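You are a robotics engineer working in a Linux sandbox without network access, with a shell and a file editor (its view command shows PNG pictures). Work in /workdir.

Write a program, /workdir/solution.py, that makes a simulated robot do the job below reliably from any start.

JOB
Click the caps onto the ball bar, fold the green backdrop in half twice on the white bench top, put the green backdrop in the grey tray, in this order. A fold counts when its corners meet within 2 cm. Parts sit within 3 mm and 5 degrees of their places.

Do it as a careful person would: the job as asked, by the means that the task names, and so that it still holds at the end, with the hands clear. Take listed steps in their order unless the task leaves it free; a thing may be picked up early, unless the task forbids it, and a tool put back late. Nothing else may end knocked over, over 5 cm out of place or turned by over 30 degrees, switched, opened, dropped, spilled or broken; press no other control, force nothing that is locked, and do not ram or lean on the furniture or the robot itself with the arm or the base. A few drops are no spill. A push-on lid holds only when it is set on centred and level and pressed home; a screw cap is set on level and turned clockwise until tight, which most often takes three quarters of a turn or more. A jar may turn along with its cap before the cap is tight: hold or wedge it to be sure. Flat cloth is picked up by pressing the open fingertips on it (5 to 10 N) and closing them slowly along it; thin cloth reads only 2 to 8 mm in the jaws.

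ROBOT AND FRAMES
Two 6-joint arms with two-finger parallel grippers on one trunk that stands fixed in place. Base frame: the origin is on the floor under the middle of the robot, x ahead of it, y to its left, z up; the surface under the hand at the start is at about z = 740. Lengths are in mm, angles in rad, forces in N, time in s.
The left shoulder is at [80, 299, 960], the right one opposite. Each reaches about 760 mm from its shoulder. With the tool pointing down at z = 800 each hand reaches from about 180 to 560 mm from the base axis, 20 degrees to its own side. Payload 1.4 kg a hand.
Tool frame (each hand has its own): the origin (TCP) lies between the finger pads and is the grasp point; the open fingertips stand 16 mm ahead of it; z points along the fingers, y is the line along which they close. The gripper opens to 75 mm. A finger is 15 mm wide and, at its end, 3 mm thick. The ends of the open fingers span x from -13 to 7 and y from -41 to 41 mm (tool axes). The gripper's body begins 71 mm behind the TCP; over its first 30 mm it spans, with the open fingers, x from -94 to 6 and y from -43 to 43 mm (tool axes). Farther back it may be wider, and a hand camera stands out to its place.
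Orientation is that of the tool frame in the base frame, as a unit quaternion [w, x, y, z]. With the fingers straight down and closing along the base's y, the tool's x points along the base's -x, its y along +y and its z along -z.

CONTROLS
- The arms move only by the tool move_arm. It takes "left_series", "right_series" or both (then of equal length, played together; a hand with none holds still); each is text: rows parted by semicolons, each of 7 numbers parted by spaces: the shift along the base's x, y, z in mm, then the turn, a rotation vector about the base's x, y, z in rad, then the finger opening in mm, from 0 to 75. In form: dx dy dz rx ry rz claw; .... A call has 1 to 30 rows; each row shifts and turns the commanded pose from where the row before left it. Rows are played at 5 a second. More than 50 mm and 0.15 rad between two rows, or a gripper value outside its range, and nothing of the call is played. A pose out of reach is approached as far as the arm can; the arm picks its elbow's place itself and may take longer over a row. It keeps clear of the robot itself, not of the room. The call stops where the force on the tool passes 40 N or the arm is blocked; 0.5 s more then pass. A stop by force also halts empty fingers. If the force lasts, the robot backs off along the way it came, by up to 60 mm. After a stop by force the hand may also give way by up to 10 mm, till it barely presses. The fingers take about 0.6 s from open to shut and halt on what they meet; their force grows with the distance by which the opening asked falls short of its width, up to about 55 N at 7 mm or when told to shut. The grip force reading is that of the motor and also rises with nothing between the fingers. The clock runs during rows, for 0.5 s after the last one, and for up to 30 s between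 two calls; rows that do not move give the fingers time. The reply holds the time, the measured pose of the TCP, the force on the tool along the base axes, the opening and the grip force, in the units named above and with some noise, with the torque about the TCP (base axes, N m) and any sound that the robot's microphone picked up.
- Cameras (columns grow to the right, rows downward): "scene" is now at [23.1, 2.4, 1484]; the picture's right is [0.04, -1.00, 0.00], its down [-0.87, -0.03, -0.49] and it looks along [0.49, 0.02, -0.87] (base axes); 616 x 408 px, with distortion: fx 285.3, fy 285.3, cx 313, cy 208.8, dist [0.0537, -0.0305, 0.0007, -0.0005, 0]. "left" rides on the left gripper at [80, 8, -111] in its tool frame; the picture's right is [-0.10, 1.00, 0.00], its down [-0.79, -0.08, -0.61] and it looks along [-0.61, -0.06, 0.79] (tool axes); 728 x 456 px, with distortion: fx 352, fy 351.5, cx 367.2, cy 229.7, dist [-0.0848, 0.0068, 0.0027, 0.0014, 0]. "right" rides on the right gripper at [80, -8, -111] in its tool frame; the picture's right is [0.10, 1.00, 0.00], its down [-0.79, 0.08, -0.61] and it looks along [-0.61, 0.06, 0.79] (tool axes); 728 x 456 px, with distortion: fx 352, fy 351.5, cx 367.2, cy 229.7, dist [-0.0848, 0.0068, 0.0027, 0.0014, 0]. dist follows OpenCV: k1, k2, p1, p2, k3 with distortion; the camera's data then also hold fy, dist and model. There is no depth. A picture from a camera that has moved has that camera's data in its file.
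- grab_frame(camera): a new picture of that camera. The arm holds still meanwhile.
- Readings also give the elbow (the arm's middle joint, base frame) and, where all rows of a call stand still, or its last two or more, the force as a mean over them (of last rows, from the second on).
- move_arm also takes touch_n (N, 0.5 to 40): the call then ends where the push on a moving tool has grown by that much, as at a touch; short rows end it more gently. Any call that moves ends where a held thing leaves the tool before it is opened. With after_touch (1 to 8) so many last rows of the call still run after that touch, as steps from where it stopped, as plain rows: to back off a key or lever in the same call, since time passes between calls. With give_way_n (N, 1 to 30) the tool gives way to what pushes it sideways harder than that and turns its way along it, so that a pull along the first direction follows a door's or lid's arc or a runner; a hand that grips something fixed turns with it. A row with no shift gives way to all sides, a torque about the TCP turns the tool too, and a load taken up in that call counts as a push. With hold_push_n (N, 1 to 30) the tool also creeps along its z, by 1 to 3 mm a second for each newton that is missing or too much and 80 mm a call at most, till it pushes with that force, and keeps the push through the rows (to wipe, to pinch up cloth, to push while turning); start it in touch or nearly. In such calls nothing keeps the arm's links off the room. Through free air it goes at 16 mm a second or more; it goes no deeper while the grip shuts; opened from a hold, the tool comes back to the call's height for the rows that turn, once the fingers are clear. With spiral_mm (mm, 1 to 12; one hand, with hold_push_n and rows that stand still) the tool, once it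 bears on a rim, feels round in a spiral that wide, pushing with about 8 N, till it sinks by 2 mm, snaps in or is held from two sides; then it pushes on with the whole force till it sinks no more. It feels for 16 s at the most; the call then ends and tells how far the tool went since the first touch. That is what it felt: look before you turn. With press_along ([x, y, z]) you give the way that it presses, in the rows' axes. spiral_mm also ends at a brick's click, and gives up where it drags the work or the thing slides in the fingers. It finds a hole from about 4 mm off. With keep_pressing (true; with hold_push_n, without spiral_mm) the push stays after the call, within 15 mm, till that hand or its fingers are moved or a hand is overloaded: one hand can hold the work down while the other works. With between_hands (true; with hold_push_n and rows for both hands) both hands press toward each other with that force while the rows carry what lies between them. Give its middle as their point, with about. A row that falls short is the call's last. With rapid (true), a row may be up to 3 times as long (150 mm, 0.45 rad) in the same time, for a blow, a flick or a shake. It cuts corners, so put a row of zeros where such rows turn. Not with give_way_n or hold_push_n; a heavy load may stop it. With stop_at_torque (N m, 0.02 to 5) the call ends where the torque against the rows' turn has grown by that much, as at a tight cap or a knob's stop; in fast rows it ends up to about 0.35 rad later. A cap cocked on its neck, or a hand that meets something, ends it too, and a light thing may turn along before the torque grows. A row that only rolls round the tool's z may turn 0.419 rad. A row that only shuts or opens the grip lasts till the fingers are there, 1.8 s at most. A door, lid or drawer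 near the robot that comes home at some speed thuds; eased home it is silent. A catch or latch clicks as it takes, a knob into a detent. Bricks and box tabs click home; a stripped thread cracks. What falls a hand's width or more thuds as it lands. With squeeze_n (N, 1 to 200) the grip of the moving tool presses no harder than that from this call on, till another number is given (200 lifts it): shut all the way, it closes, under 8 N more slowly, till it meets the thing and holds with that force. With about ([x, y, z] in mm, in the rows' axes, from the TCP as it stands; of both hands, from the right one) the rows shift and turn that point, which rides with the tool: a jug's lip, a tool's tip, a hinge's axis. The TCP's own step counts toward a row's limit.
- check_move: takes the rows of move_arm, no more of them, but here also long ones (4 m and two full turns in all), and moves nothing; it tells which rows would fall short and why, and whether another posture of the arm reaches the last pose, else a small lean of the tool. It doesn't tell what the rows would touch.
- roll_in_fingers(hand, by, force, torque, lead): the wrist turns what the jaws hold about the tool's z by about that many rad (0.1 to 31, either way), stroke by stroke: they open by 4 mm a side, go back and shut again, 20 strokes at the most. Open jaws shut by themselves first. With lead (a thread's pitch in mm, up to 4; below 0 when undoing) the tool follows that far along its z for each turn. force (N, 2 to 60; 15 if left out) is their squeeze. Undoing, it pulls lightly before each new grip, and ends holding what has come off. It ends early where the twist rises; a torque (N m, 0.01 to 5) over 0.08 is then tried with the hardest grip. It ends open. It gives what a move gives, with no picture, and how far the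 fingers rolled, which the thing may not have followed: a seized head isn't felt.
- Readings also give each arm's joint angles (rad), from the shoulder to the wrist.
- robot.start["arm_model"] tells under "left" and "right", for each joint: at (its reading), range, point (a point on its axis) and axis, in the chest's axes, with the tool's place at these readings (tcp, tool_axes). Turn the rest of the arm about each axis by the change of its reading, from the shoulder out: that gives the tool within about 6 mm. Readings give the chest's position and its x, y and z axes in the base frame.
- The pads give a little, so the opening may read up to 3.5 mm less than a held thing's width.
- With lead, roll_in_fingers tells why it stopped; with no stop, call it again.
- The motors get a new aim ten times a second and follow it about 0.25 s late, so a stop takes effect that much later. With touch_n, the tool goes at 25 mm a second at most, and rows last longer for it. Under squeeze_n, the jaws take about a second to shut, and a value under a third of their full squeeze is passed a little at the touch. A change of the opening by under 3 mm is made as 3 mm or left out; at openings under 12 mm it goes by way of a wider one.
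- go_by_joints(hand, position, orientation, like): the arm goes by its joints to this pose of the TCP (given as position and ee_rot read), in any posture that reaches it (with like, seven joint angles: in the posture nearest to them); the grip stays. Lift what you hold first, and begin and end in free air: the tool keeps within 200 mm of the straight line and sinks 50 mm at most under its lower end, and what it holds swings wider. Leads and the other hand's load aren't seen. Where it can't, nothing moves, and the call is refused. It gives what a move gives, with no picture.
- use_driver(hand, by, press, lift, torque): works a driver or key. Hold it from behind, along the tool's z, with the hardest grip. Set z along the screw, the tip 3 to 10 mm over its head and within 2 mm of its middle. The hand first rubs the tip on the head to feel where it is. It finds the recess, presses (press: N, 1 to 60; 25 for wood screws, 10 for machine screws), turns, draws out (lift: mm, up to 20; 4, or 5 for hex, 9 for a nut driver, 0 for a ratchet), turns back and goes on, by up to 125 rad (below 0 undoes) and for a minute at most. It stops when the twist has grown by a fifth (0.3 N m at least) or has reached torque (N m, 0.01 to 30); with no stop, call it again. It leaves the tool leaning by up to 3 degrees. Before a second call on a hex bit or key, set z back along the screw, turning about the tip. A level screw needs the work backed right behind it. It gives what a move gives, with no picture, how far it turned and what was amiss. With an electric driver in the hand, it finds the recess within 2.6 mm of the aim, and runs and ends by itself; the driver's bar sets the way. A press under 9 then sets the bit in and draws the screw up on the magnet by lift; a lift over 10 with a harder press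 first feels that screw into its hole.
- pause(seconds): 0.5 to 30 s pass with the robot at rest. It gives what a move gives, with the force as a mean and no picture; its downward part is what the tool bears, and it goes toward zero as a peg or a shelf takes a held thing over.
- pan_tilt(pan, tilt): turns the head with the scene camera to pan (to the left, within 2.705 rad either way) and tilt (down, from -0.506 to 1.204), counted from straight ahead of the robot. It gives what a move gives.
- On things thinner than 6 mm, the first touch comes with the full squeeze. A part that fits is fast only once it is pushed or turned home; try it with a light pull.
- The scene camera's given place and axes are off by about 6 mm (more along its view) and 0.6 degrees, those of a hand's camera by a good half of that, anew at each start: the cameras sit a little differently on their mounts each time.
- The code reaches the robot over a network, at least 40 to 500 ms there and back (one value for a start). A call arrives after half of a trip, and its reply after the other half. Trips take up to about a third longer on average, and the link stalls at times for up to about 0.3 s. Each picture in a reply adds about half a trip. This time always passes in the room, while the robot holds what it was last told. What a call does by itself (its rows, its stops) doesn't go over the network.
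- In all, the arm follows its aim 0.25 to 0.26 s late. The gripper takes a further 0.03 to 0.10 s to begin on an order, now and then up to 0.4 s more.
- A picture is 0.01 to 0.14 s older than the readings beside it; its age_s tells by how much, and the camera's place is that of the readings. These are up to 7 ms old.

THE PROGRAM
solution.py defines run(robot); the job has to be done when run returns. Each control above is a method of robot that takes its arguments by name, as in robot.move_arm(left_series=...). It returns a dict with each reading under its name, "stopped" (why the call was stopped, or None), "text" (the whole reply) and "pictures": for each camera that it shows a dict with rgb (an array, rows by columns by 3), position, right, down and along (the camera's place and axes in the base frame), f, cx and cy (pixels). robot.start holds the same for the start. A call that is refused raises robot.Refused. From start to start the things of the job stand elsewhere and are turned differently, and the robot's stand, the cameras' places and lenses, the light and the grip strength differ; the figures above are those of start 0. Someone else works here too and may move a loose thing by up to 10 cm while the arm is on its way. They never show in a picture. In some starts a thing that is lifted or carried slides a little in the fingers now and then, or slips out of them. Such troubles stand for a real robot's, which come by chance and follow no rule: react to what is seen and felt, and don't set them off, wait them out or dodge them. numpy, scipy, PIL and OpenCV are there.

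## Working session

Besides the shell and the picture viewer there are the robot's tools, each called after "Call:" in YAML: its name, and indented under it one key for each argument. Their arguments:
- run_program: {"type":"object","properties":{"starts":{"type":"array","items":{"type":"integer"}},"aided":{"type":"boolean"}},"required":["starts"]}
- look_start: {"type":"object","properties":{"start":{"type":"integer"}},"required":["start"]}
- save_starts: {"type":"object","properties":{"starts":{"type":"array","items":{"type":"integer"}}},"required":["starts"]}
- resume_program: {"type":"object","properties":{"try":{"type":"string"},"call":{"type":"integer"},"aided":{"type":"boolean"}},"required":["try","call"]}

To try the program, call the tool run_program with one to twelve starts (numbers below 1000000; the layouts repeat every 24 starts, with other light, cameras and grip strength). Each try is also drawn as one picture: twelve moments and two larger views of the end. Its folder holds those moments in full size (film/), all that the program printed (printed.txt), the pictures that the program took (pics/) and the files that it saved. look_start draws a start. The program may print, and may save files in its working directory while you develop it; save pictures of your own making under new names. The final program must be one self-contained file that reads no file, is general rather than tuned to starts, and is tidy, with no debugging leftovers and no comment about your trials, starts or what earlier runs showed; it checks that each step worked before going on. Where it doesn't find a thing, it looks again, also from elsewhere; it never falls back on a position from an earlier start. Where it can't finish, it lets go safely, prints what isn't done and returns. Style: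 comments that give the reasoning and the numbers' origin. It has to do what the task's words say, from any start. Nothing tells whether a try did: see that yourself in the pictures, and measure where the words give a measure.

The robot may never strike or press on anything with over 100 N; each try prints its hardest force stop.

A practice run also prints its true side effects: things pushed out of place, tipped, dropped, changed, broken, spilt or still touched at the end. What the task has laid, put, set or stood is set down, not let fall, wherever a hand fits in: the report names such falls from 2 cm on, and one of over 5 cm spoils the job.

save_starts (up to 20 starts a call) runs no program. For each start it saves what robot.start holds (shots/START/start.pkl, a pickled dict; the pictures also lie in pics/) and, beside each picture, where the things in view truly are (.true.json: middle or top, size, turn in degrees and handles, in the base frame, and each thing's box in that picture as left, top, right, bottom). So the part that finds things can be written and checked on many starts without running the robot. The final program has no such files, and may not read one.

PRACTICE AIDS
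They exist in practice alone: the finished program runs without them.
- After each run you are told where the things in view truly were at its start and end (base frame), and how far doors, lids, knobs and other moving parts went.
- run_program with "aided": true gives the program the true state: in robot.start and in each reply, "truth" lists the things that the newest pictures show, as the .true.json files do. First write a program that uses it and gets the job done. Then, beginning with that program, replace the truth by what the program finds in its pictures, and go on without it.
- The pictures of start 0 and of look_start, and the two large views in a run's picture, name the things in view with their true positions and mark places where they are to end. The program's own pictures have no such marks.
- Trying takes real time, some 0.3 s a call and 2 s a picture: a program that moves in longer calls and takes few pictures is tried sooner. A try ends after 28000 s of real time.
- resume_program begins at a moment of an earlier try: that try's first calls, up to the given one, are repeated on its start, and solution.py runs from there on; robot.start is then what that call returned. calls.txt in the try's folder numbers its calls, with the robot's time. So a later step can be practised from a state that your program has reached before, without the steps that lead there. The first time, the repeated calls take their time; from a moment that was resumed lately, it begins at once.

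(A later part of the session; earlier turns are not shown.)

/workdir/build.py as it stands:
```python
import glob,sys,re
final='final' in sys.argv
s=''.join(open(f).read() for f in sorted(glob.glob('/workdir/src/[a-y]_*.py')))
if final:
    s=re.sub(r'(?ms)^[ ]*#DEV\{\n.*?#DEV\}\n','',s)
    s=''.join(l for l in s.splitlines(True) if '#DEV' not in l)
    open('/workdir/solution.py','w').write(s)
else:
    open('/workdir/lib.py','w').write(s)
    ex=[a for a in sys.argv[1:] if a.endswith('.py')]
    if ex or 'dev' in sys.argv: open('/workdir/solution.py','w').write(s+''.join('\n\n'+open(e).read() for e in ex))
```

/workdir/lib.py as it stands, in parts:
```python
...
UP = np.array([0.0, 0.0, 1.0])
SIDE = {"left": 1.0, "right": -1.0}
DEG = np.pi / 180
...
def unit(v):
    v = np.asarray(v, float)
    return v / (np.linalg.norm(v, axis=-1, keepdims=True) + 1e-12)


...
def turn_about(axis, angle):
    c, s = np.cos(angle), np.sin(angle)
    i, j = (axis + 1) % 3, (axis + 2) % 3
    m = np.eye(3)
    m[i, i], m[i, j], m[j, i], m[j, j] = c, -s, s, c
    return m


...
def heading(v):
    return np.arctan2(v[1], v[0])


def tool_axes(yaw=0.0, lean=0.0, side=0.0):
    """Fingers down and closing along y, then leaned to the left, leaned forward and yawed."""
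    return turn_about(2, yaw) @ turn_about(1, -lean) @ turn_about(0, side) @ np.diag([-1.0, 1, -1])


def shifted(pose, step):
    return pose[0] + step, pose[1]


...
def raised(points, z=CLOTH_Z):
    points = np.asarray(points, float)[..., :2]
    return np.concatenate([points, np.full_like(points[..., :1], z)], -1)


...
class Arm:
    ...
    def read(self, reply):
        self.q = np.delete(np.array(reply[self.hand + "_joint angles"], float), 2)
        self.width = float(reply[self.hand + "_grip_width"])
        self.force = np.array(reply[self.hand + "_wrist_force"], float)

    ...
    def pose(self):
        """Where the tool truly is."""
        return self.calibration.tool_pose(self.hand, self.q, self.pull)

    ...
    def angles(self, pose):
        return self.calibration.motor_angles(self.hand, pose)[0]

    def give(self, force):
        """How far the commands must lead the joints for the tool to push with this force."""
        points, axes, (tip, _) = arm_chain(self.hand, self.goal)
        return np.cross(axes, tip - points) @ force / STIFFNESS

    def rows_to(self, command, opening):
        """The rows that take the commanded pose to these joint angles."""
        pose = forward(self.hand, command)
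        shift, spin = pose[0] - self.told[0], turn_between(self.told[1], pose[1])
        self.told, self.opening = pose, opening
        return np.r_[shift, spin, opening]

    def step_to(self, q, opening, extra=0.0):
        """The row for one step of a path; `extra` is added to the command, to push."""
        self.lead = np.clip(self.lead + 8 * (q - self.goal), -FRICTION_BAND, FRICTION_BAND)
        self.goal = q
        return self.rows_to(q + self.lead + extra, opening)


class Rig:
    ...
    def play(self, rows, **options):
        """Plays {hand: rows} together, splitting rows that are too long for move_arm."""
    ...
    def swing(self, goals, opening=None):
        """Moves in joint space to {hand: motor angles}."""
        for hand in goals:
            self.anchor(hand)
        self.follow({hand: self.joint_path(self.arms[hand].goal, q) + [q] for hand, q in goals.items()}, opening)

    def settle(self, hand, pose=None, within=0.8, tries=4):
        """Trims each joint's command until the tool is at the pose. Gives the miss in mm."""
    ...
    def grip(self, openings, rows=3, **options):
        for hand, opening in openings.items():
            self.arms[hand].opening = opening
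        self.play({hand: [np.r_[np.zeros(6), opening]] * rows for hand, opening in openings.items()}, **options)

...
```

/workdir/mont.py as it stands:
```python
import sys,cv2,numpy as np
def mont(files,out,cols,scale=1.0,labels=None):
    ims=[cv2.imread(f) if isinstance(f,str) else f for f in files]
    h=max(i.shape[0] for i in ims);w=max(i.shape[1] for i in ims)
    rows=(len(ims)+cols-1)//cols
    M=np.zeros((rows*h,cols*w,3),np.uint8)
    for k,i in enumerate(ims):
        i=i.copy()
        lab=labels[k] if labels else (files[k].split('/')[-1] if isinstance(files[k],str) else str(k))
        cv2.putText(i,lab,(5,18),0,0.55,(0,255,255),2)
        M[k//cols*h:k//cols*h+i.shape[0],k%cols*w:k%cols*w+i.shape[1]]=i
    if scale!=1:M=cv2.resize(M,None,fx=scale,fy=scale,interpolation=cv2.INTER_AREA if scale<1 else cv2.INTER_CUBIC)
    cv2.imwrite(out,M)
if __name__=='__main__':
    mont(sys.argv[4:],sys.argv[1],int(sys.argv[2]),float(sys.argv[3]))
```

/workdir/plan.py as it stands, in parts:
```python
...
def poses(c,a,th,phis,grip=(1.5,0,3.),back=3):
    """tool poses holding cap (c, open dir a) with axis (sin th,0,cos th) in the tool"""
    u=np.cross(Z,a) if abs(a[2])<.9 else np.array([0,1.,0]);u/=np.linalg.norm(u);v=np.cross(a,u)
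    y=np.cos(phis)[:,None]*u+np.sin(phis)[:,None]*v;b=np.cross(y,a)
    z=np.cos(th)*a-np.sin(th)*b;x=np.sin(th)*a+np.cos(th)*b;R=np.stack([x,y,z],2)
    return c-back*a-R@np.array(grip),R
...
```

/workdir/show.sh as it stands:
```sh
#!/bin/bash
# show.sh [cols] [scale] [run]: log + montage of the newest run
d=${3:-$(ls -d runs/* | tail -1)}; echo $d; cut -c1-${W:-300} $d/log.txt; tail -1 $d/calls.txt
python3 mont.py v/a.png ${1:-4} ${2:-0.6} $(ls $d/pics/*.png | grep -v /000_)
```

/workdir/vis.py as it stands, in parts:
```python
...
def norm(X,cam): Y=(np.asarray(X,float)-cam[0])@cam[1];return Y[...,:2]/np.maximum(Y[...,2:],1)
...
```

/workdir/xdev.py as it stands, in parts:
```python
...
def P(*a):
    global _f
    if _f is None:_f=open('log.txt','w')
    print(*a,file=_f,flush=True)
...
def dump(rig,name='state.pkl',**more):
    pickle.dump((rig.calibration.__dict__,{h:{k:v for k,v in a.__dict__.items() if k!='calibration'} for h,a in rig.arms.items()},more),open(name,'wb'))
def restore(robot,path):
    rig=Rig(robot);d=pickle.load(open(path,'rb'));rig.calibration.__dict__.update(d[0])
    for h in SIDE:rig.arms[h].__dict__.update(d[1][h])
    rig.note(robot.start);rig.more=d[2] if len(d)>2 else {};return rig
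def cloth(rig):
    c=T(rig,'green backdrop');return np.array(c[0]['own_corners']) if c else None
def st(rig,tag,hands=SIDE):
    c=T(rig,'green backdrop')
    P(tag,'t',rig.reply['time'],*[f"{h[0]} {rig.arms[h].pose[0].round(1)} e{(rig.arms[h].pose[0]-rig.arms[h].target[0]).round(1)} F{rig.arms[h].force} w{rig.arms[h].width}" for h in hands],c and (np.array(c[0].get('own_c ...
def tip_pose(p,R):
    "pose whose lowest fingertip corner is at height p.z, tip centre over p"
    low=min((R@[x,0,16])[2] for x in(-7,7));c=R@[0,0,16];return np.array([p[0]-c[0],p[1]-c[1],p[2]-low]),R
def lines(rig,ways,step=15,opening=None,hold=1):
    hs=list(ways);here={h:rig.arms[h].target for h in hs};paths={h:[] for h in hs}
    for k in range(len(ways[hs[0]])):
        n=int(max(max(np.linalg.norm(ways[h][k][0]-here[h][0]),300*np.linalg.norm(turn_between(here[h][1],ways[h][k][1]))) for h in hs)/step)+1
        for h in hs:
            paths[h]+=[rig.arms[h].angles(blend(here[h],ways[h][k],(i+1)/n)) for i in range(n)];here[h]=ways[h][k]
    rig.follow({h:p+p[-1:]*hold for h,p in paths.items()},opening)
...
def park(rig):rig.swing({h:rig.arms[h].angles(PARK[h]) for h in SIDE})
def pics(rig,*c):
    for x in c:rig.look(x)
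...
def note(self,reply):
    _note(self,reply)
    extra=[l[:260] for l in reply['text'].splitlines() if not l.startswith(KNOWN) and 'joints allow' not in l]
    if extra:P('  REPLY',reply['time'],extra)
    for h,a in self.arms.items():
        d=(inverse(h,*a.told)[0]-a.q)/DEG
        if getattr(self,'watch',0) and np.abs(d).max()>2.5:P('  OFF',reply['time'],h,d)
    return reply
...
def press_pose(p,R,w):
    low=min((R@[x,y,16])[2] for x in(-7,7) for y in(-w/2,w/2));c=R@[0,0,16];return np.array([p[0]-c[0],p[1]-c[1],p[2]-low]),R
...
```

Call:
resume_program:
  try: "017_start0"
  call: 55
  aided: true

```text
start 0: the program crashed; ended at 520 s after 275 calls; force stops 0; side effects: none; picture: runs/018_start0/film.png
truly, at the start (base frame, mm): sphere cap middle [653.0, 451.0, 759.0], turned -31.0 degrees; sphere cap middle [361.0, 394.0, 759.0], turned 169.0 degrees; sphere cap middle [281.0, 362.0, 759.0], turned -144.0 degrees; sphere cap middle [476.0, 379.0, 759.0], turned 149.0 degrees; green backdrop middle [440.0, 44.0, 741.0], its own corners [[278.0, 225.0, 741.0], [296.0, -154.0, 741.0], [604.0, -137.0, 741.0], [582.0, 241.0, 742.0]], 98% lying open; white bench top top [498.0, -295.0, 740.0], turned -90.0 degrees; tray top [412.0, -342.0, 744.0], turned -90.0 degrees; ball bar middle [383.0, 290.0, 771.0], turned -90.0 degrees; grey tray middle [412.0, -342.0, 752.0], turned -90.0 degrees
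truly, at the end (base frame, mm): sphere cap middle [653.0, 451.0, 759.0], turned -31.0 degrees; sphere cap middle [281.0, 362.0, 759.0], turned -144.0 degrees; sphere cap middle [476.0, 379.0, 759.0], turned 149.0 degrees; green backdrop middle [321.0, 53.0, 741.0], its own corners [[188.0, 221.0, 718.0], [211.0, -159.0, 743.0], [500.0, -108.0, 741.0], [426.0, 266.0, 742.0]], 91% lying open; white bench top top [498.0, -295.0, 740.0], turned -90.0 degrees; tray top [412.0, -342.0, 744.0], turned -90.0 degrees; ball bar middle [383.0, 290.0, 771.0], turned -90.0 degrees; hexagon post middle [351.0, -546.0, 776.0], turned -90.0 degrees; hexagon post middle [409.0, -546.0, 776.0], turned -90.0 degrees; hexagon post middle [351.0, -604.0, 776.0], turned -90.0 degrees; hexagon post middle [467.0, -546.0, 776.0], turned -90.0 degrees; grey tray middle [412.0, -342.0, 752.0], turned -90.0 degrees; hexagon post middle [409.0, -604.0, 776.0], turned -90.0 degrees; post holder middle [438.0, -575.0, 747.0], turned -90.0 degrees; hexagon post middle [467.0, -604.0, 776.0], turned -90.0 degrees; hexagon post middle [525.0, -546.0, 776.0], turned -90.0 degrees
Traceback (most recent call last):
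  File "solution.py", line 957, in run
    t=rig.reply['time'];o=pinch1(rig,{h:pose},w,F,rate,i==0)[h]
                          ~~~~~~^^^^^^^^^^^^^^^^^^^^^^^^^^^^
  File "solution.py", line 931, in pinch1
    lines(rig,{h:[shifted(p,14*UP)] for h,p in poses.items()},opening=w)
    ~~~~~^^^^^^^^^^^^^^^^^^^^^^^^^^^^^^^^^^^^^^^^^^^^^^^^^^^^^^^^^^^^^^^
  File "solution.py", line 884, in lines
    rig.follow({h:p+p[-1:]*hold for h,p in paths.items()},opening)
    ~~~~~~~~~~^^^^^^^^^^^^^^^^^^^^^^^^^^^^^^^^^^^^^^^^^^^^^^^^^^^^
  File "solution.py", line 765, in follow
    self.play({hand: [self.arms[hand].step_to(q, self.arms[hand].opening if opening is None else opening)
    ~~~~~~~~~^^^^^^^^^^^^^^^^^^^^^^^^^^^^^^^^^^^^^^^^^^^^^^^^^^^^^^^^^^^^^^^^^^^^^^^^^^^^^^^^^^^^^^^^^^^^
  File "solution.py", line 747, in play
    raise Stopped(self.reply["stopped"] or "a pose was out of reach")
<run_path>.Stopped: a pose was out of reach

During handling of the above exception, another exception occurred:

Traceback (most recent call last):
  File "solution.py", line 963, in run
    P(h,(w,F,tilt,rate),*o,'STOP',e);rig.grip({h:w},rows=1);lines(rig,{h:[shifted(pose,25*UP)]});rig.anchor(h)
                                                            ~~~~~^^^^^^^^^^^^^^^^^^^^^^^^^^^^^^^
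  File "solution.py", line 884, in lines
    rig.follow({h:p+p[-1:]*hold for h,p in paths.items()},opening)
    ~~~~~~~~~~^^^^^^^^^^^^^^^^^^^^^^^^^^^^^^^^^^^^^^^^^^^^^^^^^^^^
  File "solution.py", line 765, in follow
    self.play({hand: [self.arms[hand].step_to(q, self.arms[hand].opening if opening is None else opening)
    ~~~~~~~~~^^^^^^^^^^^^^^^^^^^^^^^^^^^^^^^^^^^^^^^^^^^^^^^^^^^^^^^^^^^^^^^^^^^^^^^^^^^^^^^^^^^^^^^^^^^^
  File "solution.py", line 747, in play
    raise Stopped(self.reply["stopped"] or "a pose was out of reach")
<run_path>.Stopped: a pose was out of reach
```

```bash
cd /workdir; ./show.sh
```

```text
runs/018_start0
right (44, 6, 1, 4) [0.29 2.02 3.64] [-0.08 -0.27  0.25] 14.6 [-3.31  0.03  3.21] 2.0 lifted 2.0 753.0 shift [ -6.  -6. -11. -11.] 23s
right (44, 6, 2.5, 4) [0.52 1.55 3.55] [ 0.   -0.06  0.16] 17.0 [-2.49  0.65  2.8 ] 2.0 lifted 2.0 754.0 shift [-3. -5. -7. -7.] 18s
right (44, 6, 4, 4) [-1.01  1.6   3.9 ] [-0.11 -0.02  0.32] 15.9 [-4.39 -0.23  2.26] 2.0 lifted 2.0 755.0 shift [-4. -4. -3. -5.] 18s
  REPLY 161.7 ['stopped in row 10 (right hand): the held thing left the tool; the commanded pose is now the measured one']
right (44, 6, 0, 4) [-1.01  1.6   3.9 ] [-0.11 -0.02  0.32] 15.9 [-4.39 -0.23  2.26] 2.0 STOP stopped in row 10 (right hand): the held thing left the tool; the commanded pose is now the measured one
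  REPLY 177.7 ['stopped in row 10 (right hand): the held thing left the tool; the commanded pose is now the measured one']
right (44, 6, -1.5, 4) [-1.01  1.6   3.9 ] [-0.11 -0.02  0.32] 15.9 [-4.39 -0.23  2.26] 2.0 STOP stopped in row 10 (right hand): the held thing left the tool; the commanded pose is now the measured one
right (32, 6, 1.5, 4) [-2.68  0.18  3.18] [-0.13  0.35  0.18] 15.5 [-3.39 -0.96  3.19] 2.0 lifted 2.0 755.0 shift [-4. -6.  3.  1.] 16s
right (44, 3, 1.5, 4) [-3.11 -1.1   3.4 ] [-0.27  0.35  0.1 ] 13.9 [-3.72 -1.79  3.26] 2.7 lifted 2.7 755.0 shift [-2. -4.  5.  0.] 22s
right (44, 11, 1.5, 4) [-4.16 -2.22  2.69] [-0.03  0.63 -0.04] 21.7 [-7.17 -2.59  2.4 ] 2.4 lifted 2.4 753.0 shift [  1.  -8.  -7. -11.] 23s
right (44, 6, 1.5, 10) [-2.08  0.43  2.89] [0.1  0.45 0.23] 15.9 [-6.09 -2.1   2.28] 4.1 lifted 2.0 756.0 shift [-4. -5.  3.  1.] 22s
right (60, 6, 1.5, 5) [-2.02  0.79  3.1 ] [-0.08  0.29  0.26] 16.3 [-5.38 -3.14  2.54] 4.8 lifted 4.8 759.0 shift [ -1.  -8. -33. -22.] 24s
right (24, 6, 1.5, 4) [-1.34 -0.14  3.35] [-0.23  0.27  0.12] 15.9 [ 1.63 -0.87  4.04] 5.4 lifted 1.7 741.0 shift [-23.   0.   2.   0.] 16s
left (44, 6, 1, 4) [-2.42  4.72 -1.38] [ 0.68  1.28 -0.21] 18.3 [ 2.91  4.94 -1.23] 2.7 lifted 2.7 755.0 shift [ 4.  7.  0. 11.] 27s
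left (44, 6, 2.5, 4) [ 2.98 -0.56 -2.33] [0.21 1.13 0.  ] 15.8 [-0.21  2.1  -2.87] 2.7 lifted 2.7 755.0 shift [ 1.  8. -4. 13.] 19s
left (44, 6, 4, 4) [ 0.39  2.48 -1.65] [ 0.51  1.19 -0.02] 18.7 [-3.74  5.11 -3.02] 2.7 lifted 2.7 756.0 shift [ 3.  6. -2.  3.] 18s
left (44, 6, 0, 4) [-2.83  3.95 -1.11] [ 0.5   1.47 -0.01] 18.9 [ 3.62  5.49 -1.48] 2.4 lifted 2.4 743.0 shift [-13.   5.  -2.   8.] 26s
  REPLY 412.8 ['stopped in row 10 (left hand): the held thing left the tool; the commanded pose is now the measured one']
left (44, 6, -1.5, 4) [-2.83  3.95 -1.11] [ 0.5   1.47 -0.01] 18.9 [ 3.62  5.49 -1.48] 2.4 STOP stopped in row 10 (left hand): the held thing left the tool; the commanded pose is now the measured one
left (32, 6, 1.5, 4) [-4.29  2.1  -0.73] [0.28 0.66 0.13] 13.0 [-4.16  2.27 -0.68] 3.1 lifted 3.1 758.0 shift [-12.   5.  -3.  11.] 20s
left (44, 3, 1.5, 4) [-6.34  3.57 -0.53] [ 0.62  0.95 -0.38] 12.3 [-4.9   4.57 -0.42] 3.4 lifted 3.4 761.0 shift [-16.   1.  -3.  16.] 17s
left (44, 11, 1.5, 4) [-4.45 -0.76 -0.96] [-0.27  0.7  -0.43] 19.5 [-8.41  1.78 -1.1 ] 4.1 lifted 4.1 760.0 shift [-4.  6. -5. 15.] 22s
left (44, 6, 1.5, 10) [-6.69  3.08 -0.51] [ 0.64  1.1  -0.23] 15.2 [-6.89  3.67 -0.52] 8.2 lifted 7.1 759.0 shift [-6.  3. -2. 10.] 20s
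left (60, 6, 1.5, 5) [-6.19  4.36 -0.6 ] [0.48 1.14 0.08] 15.6 [-6.87  4.72 -0.9 ] 5.1 lifted 4.8 759.0 shift [-15.   1.  -2.  15.] 22s
  REPLY 517.9 ["left hand out of reach, approached as far as the arm can: row 2 (row 2: the arm would meet the robot's body; short by 9.0 mm and 0.017 rad)"]
left (24, 6, 1.5, 4) [-6.19  4.36 -0.6 ] [0.48 1.14 0.08] 15.6 [-6.87  4.72 -0.9 ] 5.1 STOP a pose was out of reach
  REPLY 519.6 ["left hand out of reach, approached as far as the arm can: row 2 (row 2: the arm would meet the robot's body; short by 3.0 mm and 0.017 rad)"]
330 519.6 s move_arm
```

```bash
cd /workdir
python3 - <<'E'
p='/workdir/xdev.py';s=open(p).read()
s+='''
def pinch2(rig,poses,w,F=6,first=True):
    if first:rig.swing({h:rig.arms[h].angles(shifted(p,50*UP)) for h,p in poses.items()},opening=w)
    lines(rig,{h:[shifted(p,16*UP),shifted(p,12*UP),shifted(p,9*UP)] for h,p in poses.items()},opening=w)
    for h in poses:rig.settle(h,shifted(poses[h],9*UP),within=1.8,tries=2)
    rows={}
    for h in poses:
        a=rig.arms[h];rows[h]=[a.step_to(a.angles(shifted(poses[h],z*UP)),w) for z in(6,3,0)];e=a.give(-F*UP)
        rows[h]+=[a.step_to(a.goal,w,e*t) for t in(.5,1,1)]
    rig.play(rows);st(rig,'press',poses)
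    for h in poses:
        a=rig.arms[h];dz=a.pose[0][2]-poses[h][0][2];a.goal=a.angles(shifted(poses[h],dz*UP));e=a.give(-F*UP)
        ws=list(np.arange(w-4,0,-4))+[0,0,0]
        rows[h]=[a.rows_to(a.goal+a.lead+e*(1+.01*(-1)**i),x) for i,x in enumerate(ws)]
    try:rig.play(rows)
    except Stopped as e:P('STOP',e);rig.grip({h:0 for h in poses},rows=1)
    st(rig,'shut',poses)
'''
open(p,'w').write(s)
E
cat > x5.py <<'E'
def run(robot):
    rig=restore(robot,'/workdir/runs/017_start0/state.pkl');cal=rig.calibration
    C=cloth(rig);w=40;L=308
    near={'left':C[0],'right':C[1]}
    u=unit(C[2]+C[3]-C[0]-C[1]);u[2]=0;v=np.cross(UP,u);yaw=heading(u)
    def R(h,lean,yaw=0):return turn_about(1,-lean*DEG)@tool_axes(yaw-SIDE[h]*np.pi/2)
    g={h:raised(near[h]+(w/2+7)*u-SIDE[h]*v*14) for h in SIDE}
    pinch2(rig,{h:press_pose(g[h],R(h,3,yaw),w) for h in SIDE},w);pics(rig,'left','right')
    span=np.linalg.norm(g['left']-g['right'])-8;y0=25;x0=300
    def at(x,z,lean):return {h:tip_pose(np.array([x,y0+SIDE[h]*span/2,741+z]),R(h,lean)) for h in SIDE}
    def go(*W,step=20):lines(rig,{h:[w[h] for w in W] for h in SIDE},step=step)
    lines(rig,{h:[shifted(rig.arms[h].target,30*UP)] for h in SIDE});st(rig,'lift')
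    go(at(320,150,5),at(320,L+10,25));st(rig,'hang');pics(rig,'left','right','scene')
    go(at(x0-15,L+5,25),at(x0+10,L-30,25),at(x0+L/2+5,L/2,10));st(rig,'laid');pics(rig,'left','right','scene')
    C=cloth(rig);e={'left':C[3],'right':C[2]}
    def fin(z,back):return {h:tip_pose(e[h]+[back+10,-SIDE[h]*16,z],R(h,0)) for h in SIDE}
    go(fin(50,35));st(rig,'near');pics(rig,'left','right')
    go(fin(4,0),step=8);st(rig,'down');pics(rig,'left','right')
    rig.grip({h:w+6 for h in SIDE},rows=1);st(rig,'open')
    lines(rig,{h:[shifted(rig.arms[h].target,90*UP)] for h in SIDE});st(rig,'up');pics(rig,'left','right')
    park(rig);pics(rig,'scene');rig.note(robot.pause(seconds=.5));st(rig,'end');dump(rig)
E
python3 build.py xdev.py x5.py
```

```text
(no output)
```

Call:
resume_program:
  try: "017_start0"
  call: 55
  aided: true

```text
start 0: the program ran to its end; ended at 134 s after 32 calls; force stops 0; side effects: none; picture: runs/019_start0/film.png
truly, at the start (base frame, mm): sphere cap middle [653.0, 451.0, 759.0], turned -31.0 degrees; sphere cap middle [361.0, 394.0, 759.0], turned 169.0 degrees; sphere cap middle [281.0, 362.0, 759.0], turned -144.0 degrees; sphere cap middle [476.0, 379.0, 759.0], turned 149.0 degrees; green backdrop middle [440.0, 44.0, 741.0], its own corners [[278.0, 225.0, 741.0], [296.0, -154.0, 741.0], [604.0, -137.0, 741.0], [582.0, 241.0, 742.0]], 98% lying open; white bench top top [498.0, -295.0, 740.0], turned -90.0 degrees; tray top [412.0, -342.0, 744.0], turned -90.0 degrees; ball bar middle [383.0, 290.0, 771.0], turned -90.0 degrees; grey tray middle [412.0, -342.0, 752.0], turned -90.0 degrees
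truly, at the end (base frame, mm): sphere cap middle [653.0, 451.0, 759.0], turned -31.0 degrees; sphere cap middle [361.0, 394.0, 759.0], turned 169.0 degrees; sphere cap middle [281.0, 362.0, 759.0], turned -144.0 degrees; sphere cap middle [476.0, 379.0, 759.0], turned 149.0 degrees; green backdrop middle [351.0, 154.0, 751.0], its own corners [[342.0, 222.0, 744.0], [190.0, 149.0, 740.0], [459.0, 7.0, 741.0], [325.0, 226.0, 741.0]], 34% lying open; white bench top top [498.0, -295.0, 740.0], turned -90.0 degrees; tray top [412.0, -342.0, 744.0], turned -90.0 degrees; hexagon post middle [351.0, -546.0, 776.0], turned -90.0 degrees; hexagon post middle [409.0, -546.0, 776.0], turned -90.0 degrees; hexagon post middle [351.0, -604.0, 776.0], turned -90.0 degrees; hexagon post middle [467.0, -546.0, 776.0], turned -90.0 degrees; grey tray middle [412.0, -342.0, 752.0], turned -90.0 degrees; ball bar middle [383.0, 290.0, 771.0], turned -90.0 degrees; hexagon post middle [409.0, -604.0, 776.0], turned -90.0 degrees; post holder middle [438.0, -575.0, 747.0], turned -90.0 degrees; hexagon post middle [467.0, -604.0, 776.0], turned -90.0 degrees
```

```bash
cd /workdir; ./show.sh 4 0.55
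```

```text
runs/019_start0
press t 102.1 l [298.6 215.2 756.9] e[-5.9  3.1 -1.8] F[-0.8 -1.4 11.1] w39.8 r [ 317.9 -140.1  761.5] e[-4.6 -0.5  2.4] F[-0.9 -1.3 15.2] w39.8 ([[278, 225, 740], [296, -154, 740], [604, -137, 741], [582, 241, 742]], 751.0, 0.98)
shut t 107.0 l [297.1 216.  756.6] e[-7.4  4.  -1. ] F[ 0.1 -0.9 13.4] w2.0 r [ 315.1 -140.6  760.4] e[-7.4 -1.  -2.1] F[-1.5 -1.4 13.6] w0.0 ([[290, 227, 741], [312, -154, 741], [605, -132, 741], [569, 251, 742]], 754.0, 0.97)
lift t 108.6 l [305.  212.7 786.4] e[ 0.   0.1 -0.6] F[ 0.5  0.4 -4.4] w2.0 r [ 321.3 -137.8  788.5] e[-0.5  1.  -3. ] F[-1.2  1.3 -3.9] w0.0 ([[303, 224, 757], [299, -157, 741], [605, -132, 741], [569, 251, 742]], 781.0, 0.97)
hang t 112.8 l [ 312.   197.7 1073.1] e[-2.1  1.3  0.2] F[ 0.8  1.8 -3.5] w2.0 r [ 313.9 -146.7 1073.2] e[-0.2  0.2  0.7] F[ 1.7 -1.8 -4.7] w0.0 ([[323, 210, 1043], [192, 147, 741], [460, 2, 741], [383, 198, 800]], 1067.0, 0.26)
laid t 116.9 l [456.3 196.4 910.6] e[-0.5  0.7 -2.1] F[-7.3  2.4 -2.2] w2.0 r [ 456.4 -144.1  910.8] e[ 0.2  1.3 -0.9] F[-8.2 -3.9 -2. ] w0.0 ([[462, 205, 880], [191, 149, 746], [459, 7, 741], [328, 225, 741]], 904.0, 0.36)
near t 120.2 l [371.8 212.  806.2] e[-1.5  1.5 -1.8] F[1.  0.9 2.9] w2.0 r [475.7  -1.9 805.4] e[6.5 6.9 4.4] F[ 1.4 -0.5  2.5] w0.0 ([[372, 222, 777], [190, 149, 742], [459, 7, 741], [328, 225, 741]], 801.0, 0.35)
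down t 122.8 l [340.5 209.1 762.8] e[ 2.1 -1.2  0.9] F[0.9 0.6 6.2] w2.0 r [459.3  14.2 765.8] e[0.6 3.6 4.7] F[-1.5 -2.6  2.1] w0.0 ([[335, 215, 743], [190, 149, 741], [459, 7, 741], [325, 226, 741]], 782.0, 0.34)
open t 125.1 l [340.5 210.4 763.5] e[2.1 0.  1.6] F[-0.3  0.7 -0.3] w45.6 r [458.9  15.  765.6] e[0.2 4.4 4.5] F[-1.2 -1.7  2.1] w45.6 ([[342, 223, 747], [190, 149, 740], [459, 7, 741], [325, 226, 741]], 778.0, 0.34)
up t 127.2 l [339.1 211.1 849.9] e[ 0.7  1.9 -1.2] F[-1.6 -0.5 -4.5] w45.6 r [447.9   3.8 842.9] e[ 0.6  0.9 -3.2] F[ 1.8  2.2 -2.8] w45.6 ([[342, 222, 744], [190, 149, 740], [459, 7, 741], [325, 226, 741]], 779.0, 0.34)
end t 134.2 l [329.6 441.3 999.6] e[-1.2  1.1  0.2] F[-0.7 -1.1 -3.6] w45.6 r [ 329.2 -438.5  997.6] e[-0.9  0.8 -1.9] F[ 5.7 -2.6  4. ] w45.6 ([[342, 222, 744], [190, 149, 740], [459, 7, 741], [325, 226, 741]], 779.0, 0.34)
87 134.2 s pause
```

View /workdir/v/a.png

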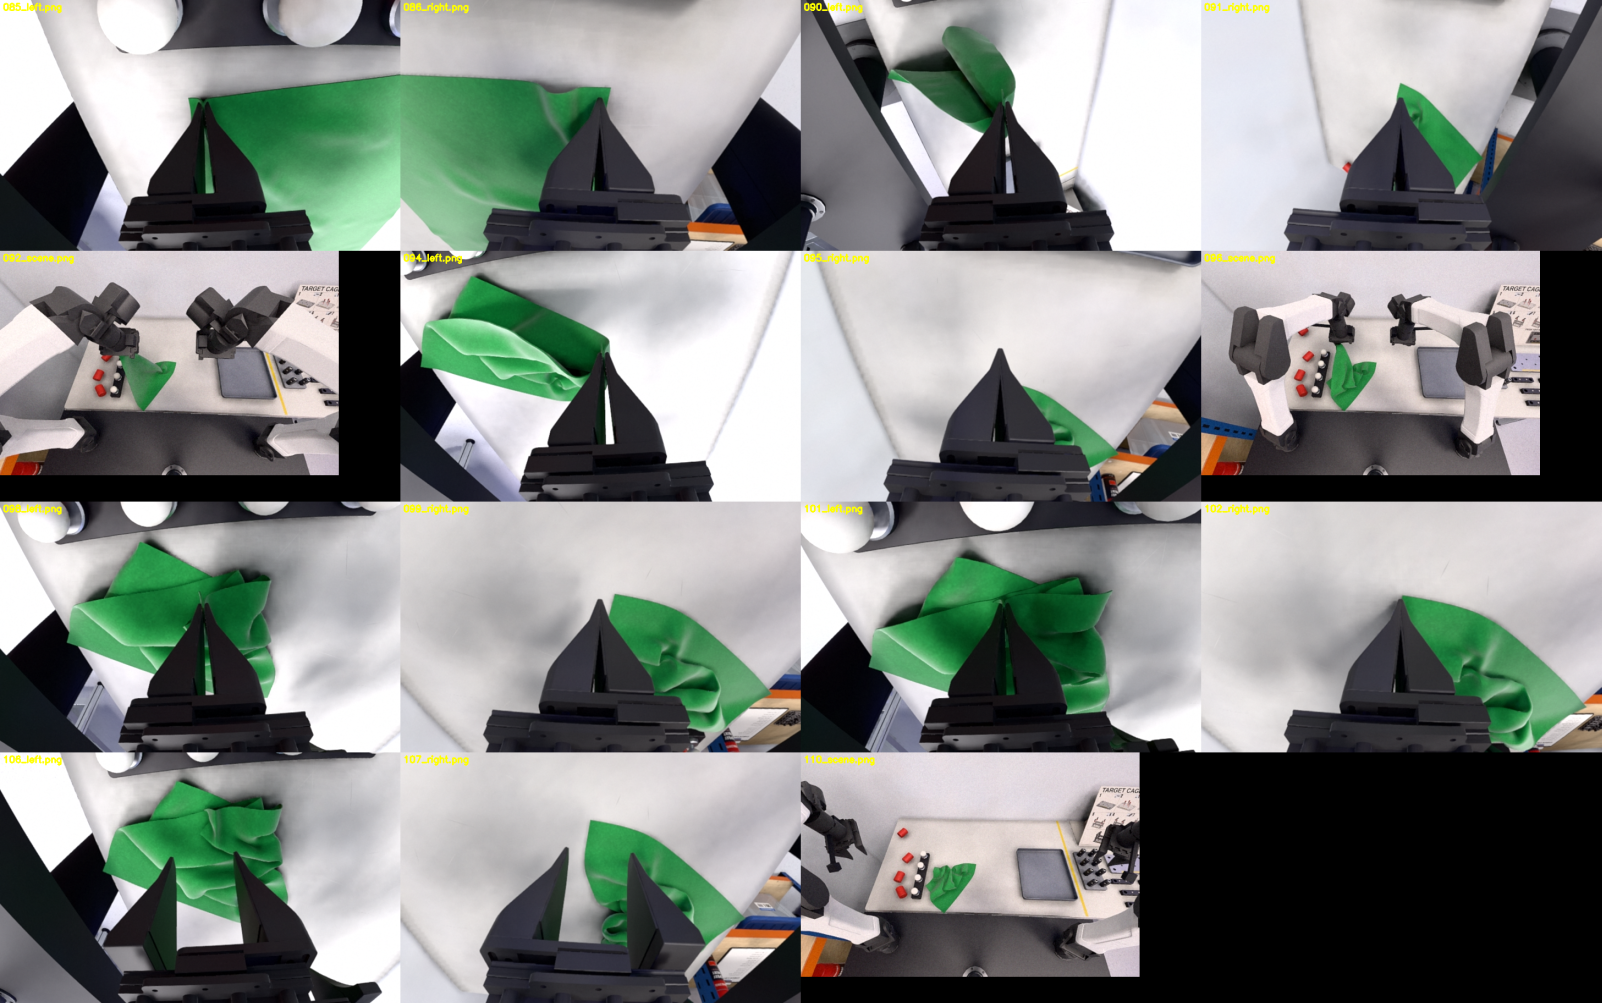

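```bash
cd /workdir && ls && cat src/a_base.py
```

```text
__pycache__
build.py
cams.pkl
dev.py
fing.pkl
fitcam.py
fiterr.py
fiterr0.py
fiterr2.py
fitfing.py
fitgeo.py
k0.py
kin.py
lib.py
mont.py
pics
plan.py
runs
shots
show.sh
solution.py
src
start0
t1.py
t10.py
t11.py
t12.py
t2.py
t3.py
t4.py
t5.py
t6.py
t7.py
t8.py
t9.py
tab.py
v
vis.py
x1.py
x2.py
x3.py
x4.py
x5.py
x6.py
x7.py
xdev.py
import cv2
import numpy as np
from scipy.spatial.transform import Rotation

# --------------------------------------------------------------------------------------
# Geometry. Lengths are in mm, angles in rad, and a pose is a pair (position, 3x3 axes).
# --------------------------------------------------------------------------------------

BENCH_Z = 740.0
UP = np.array([0.0, 0.0, 1.0])
SIDE = {"left": 1.0, "right": -1.0}
DEG = np.pi / 180


class Failure(Exception):
    """A step of the job cannot be finished."""


def unit(v):
    v = np.asarray(v, float)
    return v / (np.linalg.norm(v, axis=-1, keepdims=True) + 1e-12)


def turn(rotvec):
    return Rotation.from_rotvec(rotvec).as_matrix()


def turn_between(start, end):
    """The rotation vector, in base axes, that takes the axes `start` to `end`."""
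    return Rotation.from_matrix(end @ start.T).as_rotvec()


def turn_about(axis, angle):
    c, s = np.cos(angle), np.sin(angle)
    i, j = (axis + 1) % 3, (axis + 2) % 3
    m = np.eye(3)
    m[i, i], m[i, j], m[j, i], m[j, j] = c, -s, s, c
    return m


def level(angle):
    """The horizontal unit vector with this heading."""
    return np.array([np.cos(angle), np.sin(angle), 0.0])


def heading(v):
    return np.arctan2(v[1], v[0])


def tool_axes(yaw=0.0, lean=0.0, side=0.0):
    """Fingers down and closing along y, then leaned to the left, leaned forward and yawed."""
    return turn_about(2, yaw) @ turn_about(1, -lean) @ turn_about(0, side) @ np.diag([-1.0, 1, -1])


def shifted(pose, step):
    return pose[0] + step, pose[1]


def blend(a, b, t):
    return a[0] + t * (b[0] - a[0]), turn(t * turn_between(a[1], b[1])) @ a[1]


def cylinder(centre, axis, radius, length, count=40):
    """Points on the two end circles of a cylinder."""
    u = unit(np.cross(axis, [0.31, 0.52, 0.8]))
    a = np.linspace(0, 2 * np.pi, count, endpoint=False)[:, None]
    ring = centre + radius * (np.cos(a) * u + np.sin(a) * np.cross(axis, u))
    return np.vstack([ring + axis * length / 2, ring - axis * length / 2])


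def grid(*values):
    """All combinations of the values, one to a row."""
    return np.stack(np.meshgrid(*values, indexing="ij"), -1).reshape(-1, len(values)).astype(float)


def slopes(function, x, step):
    """A function's value at x and its Jacobian by forward differences."""
    value = function(x)
    return value, np.array([(function(x + d) - value) / h for d, h in zip(np.diag(step), step)]).T


# --------------------------------------------------------------------------------------
# Kinematics. The link lengths and joint ranges are those of robot.start["arm_model"];
# its third, fixed joint is left out.
# --------------------------------------------------------------------------------------

UPPER_ARM = 264.0
FOREARM = np.array([245.0, 0.0, 60.0])
WRIST_LINK = 74.0
HAND_LINK = np.array([44.0, 0.0, 166.3])  # wrist centre to TCP, in tool axes
FLANGE_TO_TOOL = np.array([[0, 0, 1.0], [0, 1, 0], [-1, 0, 0]])
JOINT_LOW = np.array([-2.583, -1.536, 0.035, -1.536, 0.035, -2.059])
JOINT_HIGH = np.array([3.019, 2.059, 3.054, 1.536, 3.107, 2.059])
JOINT_MIDDLE = np.array([0.0, 0.4, 1.5, 1.1, 1.57, 0.0])


def arm_root(hand):
    return np.array([60.0, 300.0 * SIDE[hand], 960.0])


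def arm_chain(hand, q):
    """A point on each joint's axis, the axes, and the tool's pose."""
    s = SIDE[hand]
    r = turn_about(2, -s * q[0])
    across = r[:, 1]
    shoulder = arm_root(hand) + 20 * r[:, 0]
    r = r @ turn_about(1, q[1])
    elbow = shoulder + UPPER_ARM * r[:, 2]
    r = r @ turn_about(1, q[2] - np.pi / 2)
    pitch = elbow + r @ FOREARM
    r = r @ turn_about(1, q[3])
    wrist = pitch + WRIST_LINK * r[:, 0]
    tool = r @ turn_about(2, s * (q[4] - np.pi / 2)) @ turn_about(0, -s * q[5]) @ FLANGE_TO_TOOL
    points = np.array([arm_root(hand), shoulder, elbow, pitch, wrist, wrist])
    axes = np.array([-s * UP, across, across, across, s * r[:, 2], -s * tool[:, 2]])
    return points, axes, (wrist + tool @ HAND_LINK, tool)


def forward(hand, q):
    return arm_chain(hand, q)[2]


def inverse(hand, position, axes):
    """Elbow-up joint angles for one pose or many, and the reach left over (mm)."""
    s = SIDE[hand]
    w = position - axes @ HAND_LINK - arm_root(hand)
    azimuth = np.arctan2(w[..., 1], w[..., 0])
    c, n = np.cos(azimuth)[..., None], np.sin(azimuth)[..., None]
    outward = c * axes[..., 0, :] + n * axes[..., 1, :]
    sideways = c * axes[..., 1, :] - n * axes[..., 0, :]
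    yaw = np.arcsin(np.clip(sideways[..., 2], -1, 1))
    roll = np.arctan2(sideways[..., 0], sideways[..., 1])
    pitch = np.pi / 2 + np.arctan2(-outward[..., 2], -axes[..., 2, 2])
    u = np.hypot(w[..., 0], w[..., 1]) - 20 - WRIST_LINK * np.cos(pitch)
    v = w[..., 2] + WRIST_LINK * np.sin(pitch)
    a, b = UPPER_ARM, np.linalg.norm(FOREARM)
    bend = np.arccos(np.clip((u * u + v * v - a * a - b * b) / (2 * a * b), -1, 1))
    shoulder = np.arctan2(u, v) - np.arctan2(b * np.sin(bend), a + b * np.cos(bend))
    elbow = bend + np.arctan2(FOREARM[2], FOREARM[0])
    q = [-s * azimuth, shoulder, elbow, pitch - shoulder - elbow + np.pi / 2, np.pi / 2 + s * yaw, -s * roll]
    return np.stack(q, -1), a + b - np.hypot(u, v)
```

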